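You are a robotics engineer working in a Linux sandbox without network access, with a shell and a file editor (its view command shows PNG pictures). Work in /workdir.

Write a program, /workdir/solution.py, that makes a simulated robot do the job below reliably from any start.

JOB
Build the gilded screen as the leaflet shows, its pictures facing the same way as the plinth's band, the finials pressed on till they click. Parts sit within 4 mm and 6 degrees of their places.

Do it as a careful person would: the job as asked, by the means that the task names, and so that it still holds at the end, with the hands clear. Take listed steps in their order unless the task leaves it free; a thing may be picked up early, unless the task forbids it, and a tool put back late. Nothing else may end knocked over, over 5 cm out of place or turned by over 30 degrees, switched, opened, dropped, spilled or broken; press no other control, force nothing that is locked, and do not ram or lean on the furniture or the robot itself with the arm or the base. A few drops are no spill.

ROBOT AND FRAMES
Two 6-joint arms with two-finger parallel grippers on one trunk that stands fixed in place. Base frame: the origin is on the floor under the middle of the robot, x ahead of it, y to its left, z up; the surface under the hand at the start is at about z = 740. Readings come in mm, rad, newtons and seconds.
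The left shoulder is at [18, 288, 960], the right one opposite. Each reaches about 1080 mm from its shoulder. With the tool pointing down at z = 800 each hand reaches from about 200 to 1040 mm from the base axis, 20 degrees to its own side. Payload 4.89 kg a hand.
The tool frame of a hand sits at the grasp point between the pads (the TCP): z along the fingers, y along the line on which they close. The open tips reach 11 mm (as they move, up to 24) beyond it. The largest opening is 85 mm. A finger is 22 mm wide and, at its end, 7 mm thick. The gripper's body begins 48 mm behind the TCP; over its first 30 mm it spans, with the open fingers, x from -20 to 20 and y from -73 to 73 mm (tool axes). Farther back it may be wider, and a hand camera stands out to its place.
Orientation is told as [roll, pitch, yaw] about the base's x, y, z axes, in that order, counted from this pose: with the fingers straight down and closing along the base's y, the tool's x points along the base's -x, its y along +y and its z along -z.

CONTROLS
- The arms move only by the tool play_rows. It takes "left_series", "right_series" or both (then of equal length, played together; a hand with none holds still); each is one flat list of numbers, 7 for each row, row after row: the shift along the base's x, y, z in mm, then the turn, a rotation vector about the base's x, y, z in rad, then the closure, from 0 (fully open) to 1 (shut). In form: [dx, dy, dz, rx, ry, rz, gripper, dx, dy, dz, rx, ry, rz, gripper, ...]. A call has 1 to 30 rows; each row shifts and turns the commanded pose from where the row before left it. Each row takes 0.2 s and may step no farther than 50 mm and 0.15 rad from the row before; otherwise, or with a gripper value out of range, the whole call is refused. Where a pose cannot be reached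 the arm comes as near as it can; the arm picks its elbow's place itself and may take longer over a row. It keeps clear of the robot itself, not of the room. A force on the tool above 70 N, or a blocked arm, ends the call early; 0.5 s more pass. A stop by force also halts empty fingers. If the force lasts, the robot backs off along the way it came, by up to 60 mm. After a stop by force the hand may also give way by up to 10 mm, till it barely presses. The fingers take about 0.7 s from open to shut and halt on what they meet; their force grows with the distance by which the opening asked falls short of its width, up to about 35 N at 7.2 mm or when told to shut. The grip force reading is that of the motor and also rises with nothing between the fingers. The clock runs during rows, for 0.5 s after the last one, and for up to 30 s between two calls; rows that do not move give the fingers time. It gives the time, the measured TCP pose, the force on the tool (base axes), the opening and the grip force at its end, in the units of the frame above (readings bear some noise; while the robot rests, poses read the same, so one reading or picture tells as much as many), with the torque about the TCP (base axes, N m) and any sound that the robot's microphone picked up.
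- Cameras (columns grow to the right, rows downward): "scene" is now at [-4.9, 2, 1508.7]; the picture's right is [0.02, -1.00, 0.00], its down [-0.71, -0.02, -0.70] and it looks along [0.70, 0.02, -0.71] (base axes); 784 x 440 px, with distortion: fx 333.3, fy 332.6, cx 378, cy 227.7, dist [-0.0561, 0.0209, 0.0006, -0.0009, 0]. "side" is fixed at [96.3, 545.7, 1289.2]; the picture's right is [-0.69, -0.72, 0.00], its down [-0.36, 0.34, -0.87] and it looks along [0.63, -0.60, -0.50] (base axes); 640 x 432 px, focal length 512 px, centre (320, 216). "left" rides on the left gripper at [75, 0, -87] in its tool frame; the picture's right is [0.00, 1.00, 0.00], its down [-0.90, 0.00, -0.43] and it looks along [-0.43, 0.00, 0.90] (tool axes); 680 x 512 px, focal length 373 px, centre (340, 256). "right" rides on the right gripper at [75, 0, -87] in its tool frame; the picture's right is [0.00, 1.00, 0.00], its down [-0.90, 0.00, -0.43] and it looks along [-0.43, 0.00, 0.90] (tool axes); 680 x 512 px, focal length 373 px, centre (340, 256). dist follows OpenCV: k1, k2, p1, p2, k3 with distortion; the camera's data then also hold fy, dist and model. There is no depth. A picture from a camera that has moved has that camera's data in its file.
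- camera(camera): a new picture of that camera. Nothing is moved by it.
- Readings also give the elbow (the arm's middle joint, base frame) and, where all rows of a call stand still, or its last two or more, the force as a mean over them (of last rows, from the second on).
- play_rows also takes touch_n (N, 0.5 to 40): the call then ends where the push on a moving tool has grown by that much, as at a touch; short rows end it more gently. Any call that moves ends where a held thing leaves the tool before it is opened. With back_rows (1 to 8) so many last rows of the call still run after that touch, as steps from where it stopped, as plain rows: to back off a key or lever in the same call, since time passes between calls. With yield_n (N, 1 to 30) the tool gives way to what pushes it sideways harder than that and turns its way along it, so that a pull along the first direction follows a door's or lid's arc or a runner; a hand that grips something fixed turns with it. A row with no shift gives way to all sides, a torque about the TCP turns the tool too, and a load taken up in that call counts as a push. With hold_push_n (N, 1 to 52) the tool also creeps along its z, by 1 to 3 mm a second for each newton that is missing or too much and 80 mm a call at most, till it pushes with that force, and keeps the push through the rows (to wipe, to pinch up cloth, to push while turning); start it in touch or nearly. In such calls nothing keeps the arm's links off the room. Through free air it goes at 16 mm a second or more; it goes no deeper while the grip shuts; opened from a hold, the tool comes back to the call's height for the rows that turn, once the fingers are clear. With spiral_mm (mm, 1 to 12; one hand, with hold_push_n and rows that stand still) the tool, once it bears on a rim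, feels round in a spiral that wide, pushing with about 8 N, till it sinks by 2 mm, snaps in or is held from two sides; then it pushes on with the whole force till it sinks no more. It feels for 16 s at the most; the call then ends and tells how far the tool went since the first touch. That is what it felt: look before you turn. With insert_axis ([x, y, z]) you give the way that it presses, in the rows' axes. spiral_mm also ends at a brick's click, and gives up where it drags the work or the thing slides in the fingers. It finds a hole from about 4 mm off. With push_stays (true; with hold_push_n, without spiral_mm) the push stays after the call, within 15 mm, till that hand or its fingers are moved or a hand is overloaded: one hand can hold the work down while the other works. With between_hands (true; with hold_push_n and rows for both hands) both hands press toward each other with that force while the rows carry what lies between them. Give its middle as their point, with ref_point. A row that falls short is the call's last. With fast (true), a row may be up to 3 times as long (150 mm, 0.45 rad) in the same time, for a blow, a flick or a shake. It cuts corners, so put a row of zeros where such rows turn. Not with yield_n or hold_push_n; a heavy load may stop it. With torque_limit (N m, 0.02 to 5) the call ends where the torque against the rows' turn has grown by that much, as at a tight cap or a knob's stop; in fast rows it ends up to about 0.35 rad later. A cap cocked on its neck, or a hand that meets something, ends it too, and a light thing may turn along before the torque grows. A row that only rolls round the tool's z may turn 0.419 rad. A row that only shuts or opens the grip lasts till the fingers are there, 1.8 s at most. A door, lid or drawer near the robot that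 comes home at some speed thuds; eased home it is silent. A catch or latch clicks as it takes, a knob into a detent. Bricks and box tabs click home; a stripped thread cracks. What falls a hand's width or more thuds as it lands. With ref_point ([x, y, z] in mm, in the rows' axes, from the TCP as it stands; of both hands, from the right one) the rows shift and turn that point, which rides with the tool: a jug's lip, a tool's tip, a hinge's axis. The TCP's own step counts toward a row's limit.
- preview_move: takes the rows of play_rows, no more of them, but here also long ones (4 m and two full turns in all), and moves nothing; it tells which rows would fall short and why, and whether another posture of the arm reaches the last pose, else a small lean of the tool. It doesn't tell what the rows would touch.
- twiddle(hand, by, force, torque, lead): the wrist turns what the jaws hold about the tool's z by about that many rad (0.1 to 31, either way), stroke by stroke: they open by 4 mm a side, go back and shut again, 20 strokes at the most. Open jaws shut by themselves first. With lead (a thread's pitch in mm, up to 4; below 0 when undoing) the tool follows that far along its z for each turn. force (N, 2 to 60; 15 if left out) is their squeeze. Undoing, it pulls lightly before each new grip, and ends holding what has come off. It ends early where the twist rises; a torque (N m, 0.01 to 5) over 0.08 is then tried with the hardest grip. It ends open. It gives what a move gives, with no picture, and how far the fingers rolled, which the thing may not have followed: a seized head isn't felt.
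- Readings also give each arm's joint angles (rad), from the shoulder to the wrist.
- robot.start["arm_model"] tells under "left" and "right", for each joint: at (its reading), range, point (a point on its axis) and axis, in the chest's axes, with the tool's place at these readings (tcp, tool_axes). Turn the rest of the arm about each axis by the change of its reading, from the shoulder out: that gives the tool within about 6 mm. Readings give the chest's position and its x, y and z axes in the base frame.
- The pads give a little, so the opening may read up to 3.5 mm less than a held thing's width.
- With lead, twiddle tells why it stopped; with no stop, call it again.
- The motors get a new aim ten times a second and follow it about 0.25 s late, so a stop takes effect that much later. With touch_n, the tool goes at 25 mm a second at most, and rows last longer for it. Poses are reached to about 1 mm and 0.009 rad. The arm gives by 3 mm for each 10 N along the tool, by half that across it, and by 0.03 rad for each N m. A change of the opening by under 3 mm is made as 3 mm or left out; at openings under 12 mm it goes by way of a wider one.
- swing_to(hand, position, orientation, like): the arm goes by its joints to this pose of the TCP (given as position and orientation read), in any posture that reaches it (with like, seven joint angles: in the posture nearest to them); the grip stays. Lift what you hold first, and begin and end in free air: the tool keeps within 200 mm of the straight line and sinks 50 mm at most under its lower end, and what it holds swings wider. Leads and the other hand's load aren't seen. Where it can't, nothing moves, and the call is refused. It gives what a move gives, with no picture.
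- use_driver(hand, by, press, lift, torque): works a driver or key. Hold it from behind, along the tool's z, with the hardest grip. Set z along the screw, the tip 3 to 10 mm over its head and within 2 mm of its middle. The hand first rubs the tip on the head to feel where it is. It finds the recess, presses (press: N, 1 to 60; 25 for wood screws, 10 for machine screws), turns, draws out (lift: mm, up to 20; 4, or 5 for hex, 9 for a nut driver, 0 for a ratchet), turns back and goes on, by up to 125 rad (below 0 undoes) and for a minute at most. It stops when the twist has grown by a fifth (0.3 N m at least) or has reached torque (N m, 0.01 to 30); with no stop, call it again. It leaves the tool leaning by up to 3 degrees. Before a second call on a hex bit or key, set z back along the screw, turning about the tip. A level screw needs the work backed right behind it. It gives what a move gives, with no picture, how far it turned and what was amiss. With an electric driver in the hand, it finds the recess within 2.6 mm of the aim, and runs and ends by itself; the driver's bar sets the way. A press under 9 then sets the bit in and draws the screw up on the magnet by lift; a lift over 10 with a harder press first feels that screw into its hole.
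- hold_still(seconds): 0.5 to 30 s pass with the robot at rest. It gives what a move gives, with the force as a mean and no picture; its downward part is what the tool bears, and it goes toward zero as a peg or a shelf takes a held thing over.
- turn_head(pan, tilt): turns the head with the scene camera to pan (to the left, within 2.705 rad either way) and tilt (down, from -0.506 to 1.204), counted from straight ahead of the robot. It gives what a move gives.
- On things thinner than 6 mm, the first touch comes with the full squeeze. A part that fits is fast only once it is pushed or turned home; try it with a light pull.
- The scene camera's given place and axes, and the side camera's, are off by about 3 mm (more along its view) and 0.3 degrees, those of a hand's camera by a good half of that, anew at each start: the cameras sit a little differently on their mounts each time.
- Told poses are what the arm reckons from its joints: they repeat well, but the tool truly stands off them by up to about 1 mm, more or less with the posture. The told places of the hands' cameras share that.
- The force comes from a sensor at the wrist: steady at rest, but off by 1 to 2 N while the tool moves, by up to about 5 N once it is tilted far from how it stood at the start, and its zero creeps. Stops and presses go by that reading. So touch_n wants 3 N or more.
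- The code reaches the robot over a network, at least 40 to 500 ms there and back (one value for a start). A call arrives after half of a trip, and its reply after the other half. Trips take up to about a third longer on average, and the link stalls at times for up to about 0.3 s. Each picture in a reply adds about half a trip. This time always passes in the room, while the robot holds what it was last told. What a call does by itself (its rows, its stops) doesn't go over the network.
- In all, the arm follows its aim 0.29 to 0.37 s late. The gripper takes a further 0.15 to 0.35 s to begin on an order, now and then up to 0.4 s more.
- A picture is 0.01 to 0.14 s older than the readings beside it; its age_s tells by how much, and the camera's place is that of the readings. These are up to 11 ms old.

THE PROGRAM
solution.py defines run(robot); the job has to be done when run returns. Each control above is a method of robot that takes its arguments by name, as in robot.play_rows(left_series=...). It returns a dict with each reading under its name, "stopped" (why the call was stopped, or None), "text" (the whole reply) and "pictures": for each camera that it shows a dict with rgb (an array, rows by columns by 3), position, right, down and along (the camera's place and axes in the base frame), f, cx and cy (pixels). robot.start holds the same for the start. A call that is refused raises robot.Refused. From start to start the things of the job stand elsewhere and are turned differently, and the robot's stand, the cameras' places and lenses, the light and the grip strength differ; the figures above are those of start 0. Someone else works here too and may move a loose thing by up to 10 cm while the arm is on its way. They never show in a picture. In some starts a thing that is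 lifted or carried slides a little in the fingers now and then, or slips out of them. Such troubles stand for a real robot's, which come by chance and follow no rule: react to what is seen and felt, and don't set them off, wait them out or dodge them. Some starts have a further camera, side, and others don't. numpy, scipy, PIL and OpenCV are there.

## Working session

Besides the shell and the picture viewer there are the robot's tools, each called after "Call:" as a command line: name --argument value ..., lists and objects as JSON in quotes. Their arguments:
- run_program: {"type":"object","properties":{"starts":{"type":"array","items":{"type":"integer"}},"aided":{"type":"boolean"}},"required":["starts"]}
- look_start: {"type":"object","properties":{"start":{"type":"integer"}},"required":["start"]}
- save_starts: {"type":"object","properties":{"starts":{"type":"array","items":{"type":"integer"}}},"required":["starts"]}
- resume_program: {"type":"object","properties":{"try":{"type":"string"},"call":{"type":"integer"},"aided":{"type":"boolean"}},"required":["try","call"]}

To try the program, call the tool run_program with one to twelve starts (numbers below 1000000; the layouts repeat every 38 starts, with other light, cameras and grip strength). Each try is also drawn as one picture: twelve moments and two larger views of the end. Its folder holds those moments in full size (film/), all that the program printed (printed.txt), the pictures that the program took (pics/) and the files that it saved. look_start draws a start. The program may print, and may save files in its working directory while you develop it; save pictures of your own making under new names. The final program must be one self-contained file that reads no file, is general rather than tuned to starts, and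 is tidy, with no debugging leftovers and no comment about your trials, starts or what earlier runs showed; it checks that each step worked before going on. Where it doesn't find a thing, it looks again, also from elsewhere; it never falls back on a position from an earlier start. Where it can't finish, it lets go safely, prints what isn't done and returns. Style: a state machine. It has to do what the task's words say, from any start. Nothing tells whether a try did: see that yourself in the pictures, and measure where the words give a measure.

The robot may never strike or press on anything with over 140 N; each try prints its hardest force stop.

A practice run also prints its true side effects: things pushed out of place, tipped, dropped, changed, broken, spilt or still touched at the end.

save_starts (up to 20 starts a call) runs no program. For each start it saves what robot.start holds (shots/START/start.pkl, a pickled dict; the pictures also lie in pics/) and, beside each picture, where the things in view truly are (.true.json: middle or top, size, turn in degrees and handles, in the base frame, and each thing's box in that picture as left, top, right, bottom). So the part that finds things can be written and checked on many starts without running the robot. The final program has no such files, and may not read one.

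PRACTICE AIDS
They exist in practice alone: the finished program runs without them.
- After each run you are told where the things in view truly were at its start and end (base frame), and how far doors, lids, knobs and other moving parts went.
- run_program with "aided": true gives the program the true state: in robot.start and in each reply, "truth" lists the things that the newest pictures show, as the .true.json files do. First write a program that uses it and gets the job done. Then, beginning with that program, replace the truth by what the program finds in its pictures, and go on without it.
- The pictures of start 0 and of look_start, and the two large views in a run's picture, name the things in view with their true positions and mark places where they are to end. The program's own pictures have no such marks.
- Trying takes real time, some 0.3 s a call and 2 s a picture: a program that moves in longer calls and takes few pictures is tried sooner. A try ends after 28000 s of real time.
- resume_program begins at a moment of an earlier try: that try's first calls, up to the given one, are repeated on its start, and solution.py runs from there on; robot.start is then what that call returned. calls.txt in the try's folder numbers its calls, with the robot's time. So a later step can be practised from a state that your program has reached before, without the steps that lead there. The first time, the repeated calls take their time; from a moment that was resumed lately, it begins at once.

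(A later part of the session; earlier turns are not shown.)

```bash
cd /workdir && cat src/j_job.py | sed -n 1,420p
```

```text
# ------------------------------------------------------------------ the job

class State(enum.Enum):
    PREPARE = 'calibrate the hand cameras and clear the view'
    LOCATE = 'find the jig from afar'
    SURVEY = 'look over the whole table'
    SEARCH = 'look round for a part that is not where it was'
    CHOOSE = 'pick the next slot, its part and the grasp'
    APPROACH = 'come near the part and see where it lies'
    GRASP = 'take the part and lift it'
    HAND_OVER = 'pass the part to the other hand'
    REPLAN = 'plan anew for the part as it is held'
    CARRY = 'bring the part over its slot'
    ALIGN = 'line the part up by sight'
    PROBE = 'feel for the mouth of the slot'
    INSERT = 'lower the part by touch'
    SNAP = 'push the finial on till it clicks'
    RELEASE = 'let go and draw back'
    CHECK = 'see whether the part sits'
    INSPECT = 'take a closer look at a part that does not seem to sit'
    PRESS = 'press the part home with a finger tip'
    REVIEW = 'see whether the finials and the crest are still on'
    RECOVER = 'get clear after a trouble'
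    SET_DOWN = 'lay the part down on a free spot'
    FINISH = 'take the hands away'
    DONE = 'done'


MOST_TROUBLES = 14
MOST_SURVEYS = 4
MOST_PRESSES = 2
# How far above its seat a part may be seen and still count as home.
HOME = 3.5
HEAD_TURNS = ((0, 0.79), (0.35, 0.7), (-0.35, 0.7), (0, 0.55))
# Where a part is tried, in turn, round the place that it was aimed at; sight is least sure along x.
PROBES = sorted(lattice((X, 2, 1), (Y, 1, 1)), key=lambda offset: norm(offset * (1, 2.1, 1)))


class Job:
    """The state machine: each state is a method that returns the next state."""

    def __init__(self, robot):
        self.link = Link(robot)
        self.hands = [Hand(side, self.link) for side in ('left', 'right')]
        self.hands[0].other, self.hands[1].other = self.hands[::-1]
        self.scene = None
        self.plan = None
        self.seat = None
        self.lost_at = self.doubted = self.suspects = None
        self.finished = {}
        self.surveys = self.troubles = self.presses = 0

    def run(self, state=State.PREPARE):
        while state is not State.DONE:
            try:
                state = getattr(self, state.name.lower())()
            except (Trouble, ValueError) as trouble:
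                print(f'While trying to {state.value}: {trouble}.')
                self.troubles += 1
                if state is State.FINISH:
                    break
                state = State.FINISH if self.troubles > MOST_TROUBLES + 3 else State.RECOVER
        steps = self.scene.steps if self.scene else leaflet_steps()
        left = [slot.kind.name for step in steps for slot in step if slot not in self.finished]
        print('Not done: ' + ', '.join(left) + '.' if left else 'The screen is built.')

    @property
    def hand(self):
        """The hand that holds the part of the plan, or is to take it."""
        return self.plan.legs[0].hand

    def park(self, *hands):
        for hand in hands:
            if apart(hand.tool, hand.home) > 20:
                hand.travel(hand.home, self.scene.obstacles())

    # Finding things

    def overview(self):
        return View(self.link.call('camera', camera='scene')['pictures']['scene'])

    def look_from(self, targets):
        """Takes a picture of each (point, direction of sight, distance) with the hand that does it best."""
        scene, shots, tours = self.scene, [], {hand: [] for hand in self.hands}
        obstacles = scene.obstacles() + placed(scene.jig, [UNSEEN_POSTS] if scene.missing(POST) else [])
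        for target, sight, distance in targets:
            def askew(eye):
                return 4 * angle_between(unit(target - eye), sight)

            offers = [(cost + norm(hand.arm.base - target) / 500 + farther / 100, tool, hand)
                      for hand in self.hands for farther in (0, 25)
                      for cost, tool in itertools.islice(
                          hand.viewpoints(target, distance + farther, obstacles, askew, hand.home), 1)]
            if offers:
                _, tool, hand = min(offers, key=lambda offer: offer[0])
                tours[hand].append(tool)
        self.park(*self.hands)
        for hand, tools in tours.items():
            while tools:
                tools.sort(key=lambda tool: apart(tool, hand.tool))
                if hand.visit([(0, tools.pop(0))], obstacles):
                    shots.append((hand, hand.look()))
            hand.travel(hand.home, obstacles)
        if not shots:
            raise Trouble('no hand gets to where it could see')
        return shots

    def prepare(self):
        for hand in self.hands:
            hand.calibrate()
            hand.goes(hand.home, [UNSEEN])
        return State.LOCATE

    def locate(self):
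        for pan, tilt in HEAD_TURNS:
            self.link.call('turn_head', pan=pan, tilt=tilt)
            view = self.overview()
            jig, quality = find_plinth(view)
            if quality > 0.35:
                self.scene = self.scene or Scene(jig)
                self.scene.jig = jig
                self.scene.find_leaflet([view])
                return State.SURVEY
        raise Trouble('the plinth is nowhere to be seen')

    def survey(self):
        scene, turn = self.scene, heading(0.9 * self.surveys * (-1) ** self.surveys)
        self.surveys += 1
        shots = self.look_from([(apply(scene.jig, (x, y, BOARD_TOP)), np.sin(lean) * turn - np.cos(lean) * Z, 300)
                                for x, lean in ((-140, 0.37), (-10, 0.6), (100, 0.15))
                                for y in (-350, -180, -10, 150, 300, 440)])
        views = [view for _, view in shots]
        if not scene.find_jig(views):
            return State.LOCATE if self.surveys < MOST_SURVEYS else State.FINISH
        for hand in self.hands:
            own = [view for owner, view in shots if owner is hand]
            hand.neutral = scene.board_tint(own, hand.neutral)
            for view in own:
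                view.neutral = hand.neutral
        scene.find_leaflet(views + [self.overview()])
        scene.take_stock(views, scene.ground(), thorough=self.surveys > 1 or bool(scene.built()))
        return State.SURVEY if self.surveys < 2 and any(map(scene.missing, KINDS)) else State.CHOOSE

    def search(self):
        middle = apply(inverse(self.scene.jig), self.lost_at) * (1, 1, 0) + BOARD_TOP * Z
        shots = self.look_from([(apply(self.scene.jig, middle + 50 * heading(turn)),
                                 unit(-0.5 * heading(turn) - Z), 280) for turn in np.pi / 4 + np.arange(4) * QUARTER])
        self.scene.take_stock([view for _, view in shots], self.scene.ground(middle, (170, 170)))
        return State.SURVEY if any(map(self.scene.missing, KINDS)) and not self.surveys else State.CHOOSE

    def lose(self, place):
        """Notes that the part of the plan has to be found again, about at this place."""
        print(f'Looking for the {self.plan.part.kind.name} again.')
        if self.plan.part in self.scene.parts:
            self.scene.parts.remove(self.plan.part)
        self.lost_at, self.plan = place, None
        self.troubles += 1
        return State.SEARCH

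    # Taking a part

    def choose(self):
        scene, self.plan, self.presses = self.scene, None, 0
        if self.doubted:
            # A part that was let go in its slot and has turned up nowhere else must be there.
            self.doubted.filled, self.doubted = scene.missing(self.doubted.kind) > 0, None
        slots = scene.next_slots()
        if self.troubles > MOST_TROUBLES:
            return State.FINISH
        if not slots:
            return State.REVIEW
        parts = [part for part in scene.parts if part.kind in [slot.kind for slot in slots]]
        middle = np.mean([part.centre for part in parts] or [0 * X], 0)
        slots.sort(key=lambda slot: -norm(apply(scene.jig, slot.joint) - middle))
        for squeeze in (0, SQUEEZE):
            self.plan = best_plan([[Planner(self.hands, scene, part, slot, squeeze)
                                    for part in parts if part.kind is slot.kind] for slot in slots])
            if self.plan:
                return State.APPROACH
        return State.SURVEY if self.surveys < MOST_SURVEYS else State.FINISH

    def approach(self):
        scene, hand, part, legs = self.scene, self.hand, self.plan.part, self.plan.legs
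        grasp, planned, views = legs[0].grasp, part.pose, []
        hand.tried.append(part.pose @ grasp.tool)
        self.park(hand.other)
        for close in (False, True):
            standoff = back(part.pose @ grasp.tool, STANDOFF)
            if close:
                hand.travel(standoff, scene.obstacles(), legs[0].opening)
            elif not hand.visit(self.side_views(part, standoff), scene.obstacles()):
                continue
            views.append(hand.look())
            if not scene.follow(part, views, 1.2 if len(views) > 1 else 3, 1.2):
                return self.lose(part.centre)
            if part.kind.moved(planned, part.pose) > 3:
                cost, leg = Planner(self.hands, scene, part, self.plan.slot, legs[0].squeeze).take(hand, grasp)
                if cost == np.inf:
                    self.troubles += 1
                    return State.CHOOSE
                legs[0] = leg
        hand.asked = legs[0].opening
        return State.GRASP

    def side_views(self, part, standoff):
        """Poses from which the hand sees a part from another side than at its standoff."""
        marks, in_way = apply(part.pose, part.kind.shape.points[::10]), self.scene.solids(part)
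        own, face = unit(part.centre - apply(standoff, CAMERA)), part.pose[:3, 0]

        def cost(eye):
            sight = unit(part.centre - eye)
            return (4 * hidden(eye, marks, in_way).mean() + 3 * max(sight @ own - 0.5, 0) + 2 * (sight[2] + 0.75) ** 2
                    - 0.5 * sight[0] - (sight @ face if part.holder or part.kind.motif else 0))

        return self.hand.viewpoints(part.centre, 150 + 0.8 * part.kind.radius, self.scene.obstacles(), cost, standoff)

    def grasp(self):
        hand, part, grasp = self.hand, self.plan.part, self.plan.legs[0].grasp
        hand.seize(part, grasp)
        self.scene.parts.remove(part)
        hand.move(raised(hand.tool, 40), step=8)
        return self.onward()

    def onward(self):
        if self.plan.twin is None:
            return State.SET_DOWN
        return State.HAND_OVER if len(self.plan.legs) > 1 else State.CARRY

    def has_slid(self):
        """Whether the part lies so differently in the fingers that the plan may not hold."""
        return self.plan.part.kind.moved(inverse(self.plan.legs[0].grasp.tool), self.hand.grip) > 7

    def hand_over(self):
        giver, leg, part = self.hand, self.plan.legs[1], self.plan.part
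        taker, kind, obstacles = leg.hand, part.kind, self.scene.obstacles()
        self.park(taker)
        giver.travel(leg.meeting @ inverse(giver.grip), obstacles)
        taker.travel(back(leg.meeting @ leg.grasp.tool, CLEAR), obstacles, leg.opening)
        views = [taker.look(), giver.look()]
        held, quality = fit_held(kind, giver.tool @ giver.grip, views, [], giver.tool)
        if quality < 0.4:
            raise Trouble(f'the {kind.name} is not to be seen in the fingers')
        part.pose = giver.regrip(held)
        if self.has_slid():
            return State.REPLAN
        taker.seize(part, leg.grasp)
        self.plan.legs.pop(0)
        giver.let_go()
        self.park(giver)
        return self.onward()

    def replan(self):
        plan = Planner(self.hands, self.scene, self.plan.part, self.plan.slot).from_hand(self.hand)
        if plan is None:
            return State.SET_DOWN
        self.plan = plan
        return self.onward()

    # Setting a part in

    def tool_at(self, height):
        """The pose of the tool that holds the part so far above its seat."""
        return raised(self.seat @ self.plan.twin, height) @ inverse(self.hand.grip)

    def carry(self):
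        slot = self.plan.slot
        self.seat = self.scene.jig @ slot.seat
        above = self.tool_at(slot.kind.stroke + HOVER + SLIDE)
        self.hand.travel(shifted(above, -slot.kind.peek * self.seat[:3, 0]), self.scene.obstacles())
        self.post_watcher(self.hand, self.tool_at(self.plan.sink))
        return State.ALIGN

    def post_watcher(self, hand, low):
        """Brings the idle hand's camera to where it sees the joint, clear of the hand on its way down to low."""
        scene, slot = self.scene, self.plan.slot
        joint = apply(scene.jig, slot.joint)
        swept = hand.body() + hand.boxes(low, WIDEST) + hand.boxes(back(low, CLEAR), WIDEST)
        in_way = gripper_boxes(hand.tool, hand.opening) + scene.solids(slot)
        held = corners(placed(raised(self.seat, slot.kind.stroke + HOVER), slot.kind.shape.hull))
        marks = np.vstack([held[held[:, 2] < joint[2] + 60], joint + lattice((X, 12, 12), (Y, 12, 12)) + Z])
        own = unit(joint - apply(hand.tool, CAMERA))

        def cost(eye):
            sight = unit(joint - eye)
            return (4 * hidden(eye, marks, in_way).mean() + 2 * (sight @ own) ** 2 + 1.5 * sight[1] ** 2
                    + 2 * (sight[2] + 0.5) ** 2)

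        places = hand.other.viewpoints(joint + 5 * Z, max(200, 1.9 * slot.kind.radius), scene.obstacles() + swept,
                                       cost, hand.other.home)
        if not hand.other.visit(places, scene.obstacles()):
            self.park(hand.other)

    def views_of_slot(self):
        joint = apply(self.scene.jig, self.plan.slot.joint)
        return [hand.look() for hand in (self.hand, self.hand.other) if norm(hand.tool[:3, 3] - joint) < 300]

    def align(self):
        hand, slot = self.hand, self.plan.slot
        kind = slot.kind
        for _ in range(6):
            views = self.views_of_slot()
            held, self.seat, quality = self.scene.measure(views, slot, hand.tool @ hand.grip, hand.tool)
            if quality < 0.4:
                raise Trouble(f'the {kind.name} is not to be seen in the fingers')
            held = hand.regrip(right_way_up(kind, held, views, self.scene.solids()))
            if self.has_slid():
                return State.REPLAN
            goal = self.tool_at(kind.stroke + 4)
            miss = np.linalg.norm(apply(goal @ hand.grip, kind.sole) - apply(held, kind.sole), axis=1).max()
            if hand.tool[2, 3] > goal[2, 3] + HOVER:
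                hand.move(self.tool_at(kind.stroke + HOVER + SLIDE), step=8)
            hand.aim(goal)
            if miss < 2.5:
                return State.PROBE
        raise Trouble(f'the {kind.name} could not be lined up')

    def probe(self):
        hand, above = self.hand, self.hand.tool
        self.link.heard.clear()
        for offset in PROBES:
            if offset.any():
                hand.move(shifted(above, offset), step=1)
            if hand.feel(raised(hand.tool, -10), 5, step=1) < 1.5:
                self.seat = shifted(self.seat, offset)
                return State.INSERT
            hand.move(raised(hand.tool, above[2, 3] - hand.tool[2, 3]), step=2)
        raise Trouble(f'the {self.plan.slot.kind.name} did not go in')

    def insert(self):
        hand, kind, sink = self.hand, self.plan.slot.kind, self.plan.sink
        if kind.stroke > sink + 20:
            hand.feel(self.tool_at(sink + 5), 8)
        low = self.tool_at(sink)[2, 3]
        hand.feel(raised(hand.tool, low - hand.tool[2, 3] - (0 if sink else 5)), 5, step=1)
        if hand.tool[2, 3] > low + (6 if kind is FINIAL else 4.5):
            raise Trouble(f'the {kind.name} stuck on its way down')
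        return State.SNAP if kind is FINIAL else State.RELEASE

    def snap(self):
        for force in (20, 30):
            if not self.link.clicked():
                self.hand.feel(raised(self.hand.tool, -14), force, step=1)
        return State.RELEASE

    def release(self):
        self.plan.slot.filled = True
        slid = max(self.tool_at(self.plan.sink)[2, 3] - self.hand.tool[2, 3], 0)
        self.hand.let_go(self.plan.legs[0].grasp.width, slid + (5 if self.plan.slot.kind is FINIAL else 2))
        return State.CHECK

    def height_over_seat(self, plan, views):
        """How far above its seat the views show a part; None if they don't show it in line with the seat."""
        scene, slot, twin = self.scene, plan.slot, plan.twin
        kind, self.seat = slot.kind, scene.jig @ slot.seat
        found, self.seat, quality = scene.measure(views, slot, self.seat @ twin)
        offset = apply(found, kind.centre) - apply(self.seat @ twin, kind.centre)
        if (quality < 0.35 or paint_share(kind, found, views, scene.solids(slot)) < 0.45 or offset[2] < -5
                or norm(offset[:2]) > 4 or angle_between(found[:3, 2], Z) > np.radians(6)):
            return None
        plan.part.pose = found
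        return offset[2]

    def sits(self, height):
        """Whether a part seen at this height is home; a finial has to have clicked or to have been pressed."""
        if height is None or height > HOME:
            return False
        return self.plan.slot.kind is not FINIAL or self.link.clicked() or self.presses > 0

    def accept(self):
        self.finished[self.plan.slot], self.troubles, self.surveys = self.plan, 0, 0
        for hand in self.hands:
            hand.tried, hand.by_touch = [], False
        return State.CHOOSE

    def check(self):
        views = self.views_of_slot()
        return self.accept() if views and self.sits(self.height_over_seat(self.plan, views)) else State.INSPECT

    def inspect(self):
        slot, part = self.plan.slot, self.plan.part
        middle = apply(self.seat, slot.kind.centre)
        shots = self.look_from([(middle, unit(X + aside * Y - 0.6 * Z), 200 + slot.kind.radius)
                                for aside in (-0.5, 0.5)])
        height = self.height_over_seat(self.plan, [view for _, view in shots])
        if self.sits(height):
            return self.accept()
        if height is None:
            slot.filled, self.doubted = False, slot
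            return self.lose(middle)
        if self.presses < MOST_PRESSES:
            return State.PRESS
        print(f'The {slot.kind.name} does not sit; taking it again.')
        slot.filled, part.holder = False, []
        self.scene.parts.append(part)
        self.troubles += 1
        return State.CHOOSE

    def press(self):
        scene, slot, part = self.scene, self.plan.slot, self.plan.part
        self.presses += 1
        top = apply(part.pose, part.kind.centre)
        top[2] = corners(part.hull)[:, 2].max()
        depth = min(part.pose[2, 3] - self.seat[2, 3], 25)
        hand, tool = pressing_pose(self.hands, top, depth, scene.obstacles(slot))
        self.plan.legs[0].hand = hand
        hand.travel(raised(tool, STANDOFF), scene.obstacles() + part.hull, 0)
        self.post_watcher(hand, raised(tool, -depth))
        hand.feel(raised(tool, -depth - 5), 8, step=2)
        for force in (25, 40) if part.kind is FINIAL else (14,):
            if not self.link.clicked():
                hand.feel(raised(hand.tool, -18), force, step=1)
        hand.move(raised(tool, STANDOFF), step=8)
        hand.spread(WIDEST, scene.obstacles() + part.hull)
        return State.CHECK

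    def review(self):
        if self.suspects is None:
            plans = [plan for slot, plan in self.finished.items() if slot.kind in (FINIAL, CREST)]
```

```bash
cd /workdir && sed -n 420,490p src/j_job.py; cat src/h_plan.py
```

```text
            plans = [plan for slot, plan in self.finished.items() if slot.kind in (FINIAL, CREST)]
            self.suspects = [plan for plan in plans if plan.slot.kind is FINIAL and self.link.popped]
            shots = self.look_from([(apply(self.scene.jig, (0, y, 140)), unit(X - 0.5 * Z), 270) for y in (-50, 50)])
            for plan in plans:
                height = self.height_over_seat(plan, [copy.copy(view) for _, view in shots])
                if plan not in self.suspects and (height is None or height > HOME):
                    self.suspects.append(plan)
        if not self.suspects:
            return State.FINISH
        self.plan = self.finished.pop(self.suspects.pop().slot)
        self.seat = self.scene.jig @ self.plan.slot.seat
        self.link.heard.clear()
        return State.INSPECT

    # Troubles

    def recover(self):
        if self.scene is None:
            return State.LOCATE if self.troubles < 3 else State.DONE
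        if self.plan is None:
            return State.CHOOSE
        hand, slot, part = self.hand, self.plan.slot, self.plan.part
        if not hand.other.part and hand.other.asked == 0:
            hand.other.let_go(WIDEST)
        if part in self.scene.parts:
            if gaps(placed(hand.tool, finger_boxes(hand.opening)), part.hull).min() < 15:
                hand.let_go(self.plan.legs[0].opening - RELEASE)
            return State.CHOOSE
        self.seat = self.scene.jig @ slot.seat
        held = hand.tool @ hand.grip
        near = self.plan.twin is not None and norm((apply(held, part.kind.centre) - self.seat[:3, 3])[:2]) < 25
        if not hand.part:
            if hand.asked == 0 and hand.opening > 4 and not slot.filled:
                # The part has slid through the fingers and hangs by a thinner end.
                self.park(hand.other)
                self.lower(hand)
            hand.let_go(hand.opening if slot.filled else self.plan.legs[0].grasp.width)
            slot.filled = near or slot.filled
            return State.CHECK if slot.filled else self.lose(held[:3, 3])
        if near:
            hand.move(raised(hand.tool, max(self.tool_at(slot.kind.stroke + HOVER)[2, 3] - hand.tool[2, 3], 0)), step=5)
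        return State.SET_DOWN if self.troubles % 3 == 0 or self.troubles > MOST_TROUBLES else State.REPLAN

    def lower(self, hand):
        """Goes straight down till what the hand holds stands on something."""
        hand.feel(raised(hand.tool, self.scene.jig[2, 3] + TABLE_TOP - hand.tool[2, 3]), 4, step=2)

    def set_down(self):
        hand, part = self.hand, self.plan.part
        tool = resting_pose(hand, self.scene)
        self.park(hand.other)
        hand.travel(raised(tool, 20), self.scene.obstacles())
        hand.feel(raised(tool, -12), 4, step=1.5)
        place = apply(hand.tool @ hand.grip, part.kind.centre)
        hand.let_go()
        return self.lose(place)

    def finish(self):
        for hand in self.hands:
            if hand.part:
                self.lower(hand)
                hand.let_go()
        self.park(*self.hands)
        return State.DONE


def run(robot):
    Job(robot).run()


# ------------------------------------------------------------------ choosing grasps

HOVER = 12.0
# Where no grasp has room, the fingers may feel their way in with so much less clearance.
SQUEEZE = 3.0
COST_LIMIT = 12.0


def tight(room):
    """The cost of having only so many mm to spare."""
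    return 2 / (1 + room) if room >= 0 else np.inf


def lean_costs(tools):
    """The cost of leaning the tool; one that points upward is ruled out."""
    down = -tools[..., 2, 2]
    return np.where(down > -0.1, 0.6 * np.arccos(np.clip(down, -1, 1)) ** 2, np.inf)


def unlike(options, most):
    """The cheapest of some (cost, leg, ...), no two of them with much the same grasp."""
    kept = []
    for option in sorted((option for option in options if option[0] < np.inf), key=lambda option: option[0]):
        hand, tool = option[1].hand, option[1].grasp.tool
        rivals = [leg.grasp.tool for _, leg, *_ in kept if leg.hand is hand]
        if len(rivals) < most and all(apart(tool, rival) > 30 or norm((tool - rival)[:3, 3]) > 12 for rival in rivals):
            kept.append(option)
    return kept


class Leg:
    """One hand's share in moving a part: its grasp, and how far it opens to take the part.

    A hand that gets the part from the other one meets it at the part's pose meeting.
    """

    def __init__(self, hand, grasp, opening=None, squeeze=0):
        self.hand, self.grasp, self.opening, self.squeeze = hand, grasp, opening, squeeze
        self.meeting = None


class Plan:
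    """How a part gets into a slot.

    legs:  the hands that hold it in turn
    twin:  the turn with which the part goes into its seat; None if it is only laid down elsewhere
    sink:  how far above the seat it is let go
    """

    def __init__(self, cost, part, slot, legs, twin, sink):
        self.cost, self.part, self.slot, self.legs = cost, part, slot, legs
        self.twin, self.sink = twin, sink


class Planner:
    """Weighs the ways to bring one part into one slot."""

    def __init__(self, hands, scene, part, slot, squeeze=0):
        self.hands, self.scene, self.part, self.slot = hands, scene, part, slot
        self.kind, self.obstacles, self.squeeze = part.kind, scene.obstacles(part), squeeze
        self.neighbours = [(middle, half - squeeze) for middle, half in self.obstacles]
        self.rest, self.seat = scene.settled(part), scene.jig @ slot.seat
        self.tools = np.array([grasp.tool for grasp in self.kind.grasps])
        self.costs = np.array([grasp.cost for grasp in self.kind.grasps])
        self.pick_costs = self.costs + lean_costs(self.rest @ self.tools)

    def seat_costs(self, tools):
        """The cost of each tool's lean at the seat, and of a camera that sees the joint from too high."""
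        tools = self.seat @ tools
        sight = tools[..., :3, :3] @ CAMERA + tools[..., :3, 3] - apply(self.scene.jig, self.slot.joint)
        return lean_costs(tools) + 0.8 * np.maximum(unit(sight)[..., 2] - 0.5, 0)

    def take(self, hand, grasp):
        """The cost of picking the part up with a grasp, and the leg that does it."""
        tool, around = self.rest @ grasp.tool, self.neighbours + placed(self.rest, self.kind.shape.hull)
        room = hand.room(tool, grasp.width, self.neighbours)
        if room >= 0 and hand.room(raised(tool, 40), grasp.width, self.neighbours) >= 0:
            for extra, cost in ((22, 0), (14, 0.4), (9, 1.0), (5, 2.0)):
                opening = min(grasp.width + extra, WIDEST)
                way = hand.least_room([back(tool, far) for far in (0, 12, STANDOFF, CLEAR)], opening, around)
                if way >= 0:
                    cost += hand.stretch(back(tool, STANDOFF)) + hand.wariness(tool)
                    return cost + tight(room) + tight(way), Leg(hand, grasp, opening, self.squeeze)
        return np.inf, None

    def put(self, hand, grasp, twin):
        """The cost of setting the part in with a grasp, and how far it then has to sink by itself."""
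        tool, top = self.seat @ twin @ grasp.tool, self.kind.stroke + HOVER
        opening = min(grasp.width + RELEASE, WIDEST)
        if hand.room(raised(tool, top), grasp.width, self.obstacles) < 0:
            return np.inf, None
        for sink in range(0, self.kind.sinks + 1, 2):
            low = raised(tool, sink)
            if hand.room(low, opening, self.obstacles) >= (1 if sink else 0):
                down = [raised(tool, height) for height in np.linspace(sink, top, 5)]
                away = [back(low, far) for far in (0, 15, STANDOFF, CLEAR)]
                seated = self.obstacles + placed(self.seat, self.kind.shape.hull)
                room = min(hand.least_room(down, grasp.width, self.obstacles), hand.least_room(away, opening, seated))
                return 0.06 * sink + 2 * tight(room) + hand.stretch(raised(tool, top)), sink
        return np.inf, None

    def direct(self, limit):
        """The best plan under a cost limit by which one hand takes the part and sets it in, or None."""
        twins, best = self.kind.twins, None
        costs = self.pick_costs[:, None] + self.seat_costs(np.array(twins) @ self.tools[:, None])
        for index in np.argsort(costs.min(1)):
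            if costs[index].min() + 0.6 >= limit:
                break
            for hand in self.hands:
                taking, leg = self.take(hand, self.kind.grasps[index])
                for turn in np.argsort(costs[index]):
                    cost = costs[index, turn] + taking
                    if cost + 0.6 >= limit:
                        break
                    putting, sink = self.put(hand, leg.grasp, twins[turn])
                    if cost + putting < limit:
                        limit = cost + putting
                        best = Plan(limit, self.part, self.slot, [leg], twins[turn], sink)
        return best

    def from_hand(self, hand):
        """The best plan for the part as a hand now holds it, or None."""
        leg, plans = Leg(hand, Grasp(inverse(hand.grip), hand.opening, 0)), []
        for twin in self.kind.twins:
            cost, sink = self.put(hand, leg.grasp, twin)
            cost += self.seat_costs(twin @ leg.grasp.tool)
            if cost < np.inf:
                plans.append(Plan(cost, self.part, self.slot, [leg], twin, sink))
        return min(plans, key=lambda plan: plan.cost) if plans else self.relay([(0, [leg])])

    def starts(self):
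        """Some good ways to pick the part up, as (cost, legs), the best first."""
        options = [(cost + taking, leg)
                   for grasp, cost in zip(self.kind.grasps, self.pick_costs) if cost < 9
                   for hand in self.hands for taking, leg in [self.take(hand, grasp)]]
        return [(cost, [leg]) for cost, leg in unlike(options, 12)]

    def aside(self):
        """A plan that only takes the part out of a tight spot, or None."""
        return next((Plan(cost, self.part, self.slot, legs, None, 0) for cost, legs in self.starts), None)

    def relay(self, starts):
        """The best plan that goes on from one of some (cost, legs) with one or two hand-overs, or None."""
        if not starts or self.kind is FINIAL:
            return None
        options = [(cost + putting, Leg(hand, grasp), sink)
                   for grasp, cost in zip(self.kind.grasps, self.costs + self.seat_costs(self.tools)) if cost < 4
                   for hand in self.hands for putting, sink in [self.put(hand, grasp, UPRIGHT)]]
        ends = [(cost, leg.hand, Grasp(inverse(twin) @ leg.grasp.tool, leg.grasp.width, 0), twin, sink)
                for cost, leg, sink in unlike(options, 20) for twin in self.kind.twins]
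        return self.last_pass(starts, ends) or self.last_pass(self.middle_pass(starts), ends)

    def middle_pass(self, starts):
        """Some good ways to go on from the best starts with a hand-over, as (cost, legs)."""
        grasps = [grasp for grasp in self.kind.grasps if grasp.cost < 2.3]
        options = [(cost + grasp.cost + passing, leg, legs)
                   for cost, legs in starts[:3] for grasp in grasps[::1 + len(grasps) // 400]
                   for passing, leg in [self.pass_on(legs[-1], grasp)]]
        return [(cost, legs + [leg]) for cost, leg, legs in unlike(options, 20)]

    def last_pass(self, starts, ends):
        """The best plan that joins a start to a grasp that can set the part in, or None."""
        pairs = [(first + last, legs, grasp, twin, sink) for first, legs in starts
                 for last, hand, grasp, twin, sink in ends if hand is not legs[-1].hand]
        best = None
        for cost, legs, grasp, twin, sink in sorted(pairs, key=lambda pair: pair[0]):
            if best and cost + 1 >= best.cost:
                break
            passing, leg = self.pass_on(legs[-1], grasp)
            if cost + passing < (best.cost if best else np.inf):
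                best = Plan(cost + passing, self.part, self.slot, legs + [leg], twin, sink)
        return best

    def pass_on(self, giver, grasp):
        """The cost of passing the part to a grasp of the other hand, and the leg of that hand."""
        taker, room = Leg(giver.hand.other, grasp, min(grasp.width + 18, WIDEST)), np.inf
        for mover, opening, holder in ((taker, taker.opening, giver), (giver, giver.grasp.width + RELEASE, taker)):
            holding = gripper_boxes(holder.grasp.tool, holder.grasp.width)
            for far in (0, 15, STANDOFF, CLEAR):
                moving = gripper_boxes(back(mover.grasp.tool, far), opening)
                room = min(room, gaps(moving, holding).min() - HAND_GAP)
                if room < 0 or gaps(moving, self.kind.shape.hull).min() < 2:
                    return np.inf, None
        for meeting in self.meetings(giver, taker):
            if all(self.meeting_room(meeting, *legs) >= 0 for legs in ((taker, giver), (giver, taker))):
                taker.meeting = meeting
                return 1 + 3 * tight(room), taker
        return np.inf, None

    def meetings(self, *legs):
        """Poses of the part over the board at which each hand comes from its own side, the best first."""
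        left, right = (apply(leg.grasp.tool, (20, 0, -200)) for leg in sorted(legs, key=lambda leg: leg.hand.side))
        frame = facing(self.kind.centre, unit(left - right), self.kind.centre - (left + right) / 2)
        x, _, z = self.scene.jig[:3, 3]
        for height, dip, yaw, roll in itertools.product((130, 210, 290), (0.4, 0, 0.9, 1.4), (0, 0.4, -0.4),
                                                        (0, 0.4, -0.4)):
            place = (np.clip(x - 110, 520, 620), 0, z + height)
            turn = spin(Z, yaw) @ spin(Y, -dip) @ spin(X, roll) @ facing(0 * X, Y, -Z)
            yield pose(place) @ turn @ inverse(frame)

    def meeting_room(self, meeting, mover, holder):
        """How many mm one hand has to spare where it meets the other, and on its way there."""
        tools = [back(meeting @ mover.grasp.tool, far) for far in (0, CLEAR)]
        other = holder.hand.boxes(meeting @ holder.grasp.tool, holder.grasp.width)
        room = mover.hand.least_room(tools, WIDEST, self.obstacles) - 12
        if room < 0:
            return room
        arms = [solid for tool in tools for solid in mover.hand.arm.boxes(tool)]
        load = placed(meeting, self.kind.shape.hull)
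        return min(room, gaps(arms, other).min() - 20, gaps(load, self.obstacles).min() - 20)


def best_plan(planners):
    """The plan for the first slot that has one, given each slot's planners; else one that moves a part aside."""
    for rivals in planners:
        plan = None
        for planner in rivals:
            plan = planner.direct(plan.cost if plan else COST_LIMIT) or plan
        for planner in rivals:
            plan = plan or planner.relay(planner.starts)
        if plan:
            return plan
    return next(filter(None, (planner.aside() for rivals in planners for planner in rivals)), None)


def resting_pose(hand, scene):
    """A pose of the tool at which its part lies on a free spot, steadily if that can be."""
    kind, obstacles = hand.part.kind, scene.obstacles()
    steady = [rest.frame @ twin @ inverse(hand.grip) for rest in kind.rests if not rest.holder for twin in kind.twins]
    turns = sorted(steady, key=lambda tool: tool[2, 2])[:2] + [facing(0 * X, -Z, Y), facing(0 * X, unit(X - Z), Y)]
    for turn, spot, yaw in itertools.product(turns, scene.free_spots()[:20], (0, 1, -1, 2, -2, 3, -3, 4)):
        tool = pose(spot, yaw * np.pi / 4 * Z) @ pose(turn=turn[:3, :3])
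        tips = corners(placed(tool, finger_boxes(hand.opening)))
        tool = raised(tool, spot[2] - np.vstack([apply(tool @ hand.grip, kind.shape.points), tips])[:, 2].min())
        above = raised(tool, 20)
        if (hand.least_room([above, back(above, CLEAR)], WIDEST, obstacles) > 12
                and gaps(hand.load(above), obstacles).min() > 12):
            return tool
    raise Trouble('there is no free spot')


def pressing_pose(hands, point, depth, obstacles):
    """The hand and pose with which one shut finger's end best presses a point down by depth."""
    options = []
    for hand, lean, yaw in itertools.product(hands, (0, 0.15, 0.3), np.arange(4) * QUARTER):
        along = np.sin(lean) * unit((point - hand.arm.base) * (1, 1, 0)) - np.cos(lean) * Z
        tool = facing(point, along, heading(yaw)) @ pose((0, -3.75, -finger_tip(0)))
        room = hand.least_room([raised(tool, STANDOFF), tool, raised(tool, -depth)], 0, obstacles)
        options.append((min(room, 10) - 10 * lean - abs(hand.arm.twist(tool)), hand, tool, room))
    _, hand, tool, room = max(options, key=lambda option: option[0])
    if room < -2:
        raise Trouble('no hand can come down on the part')
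    return hand, tool
```

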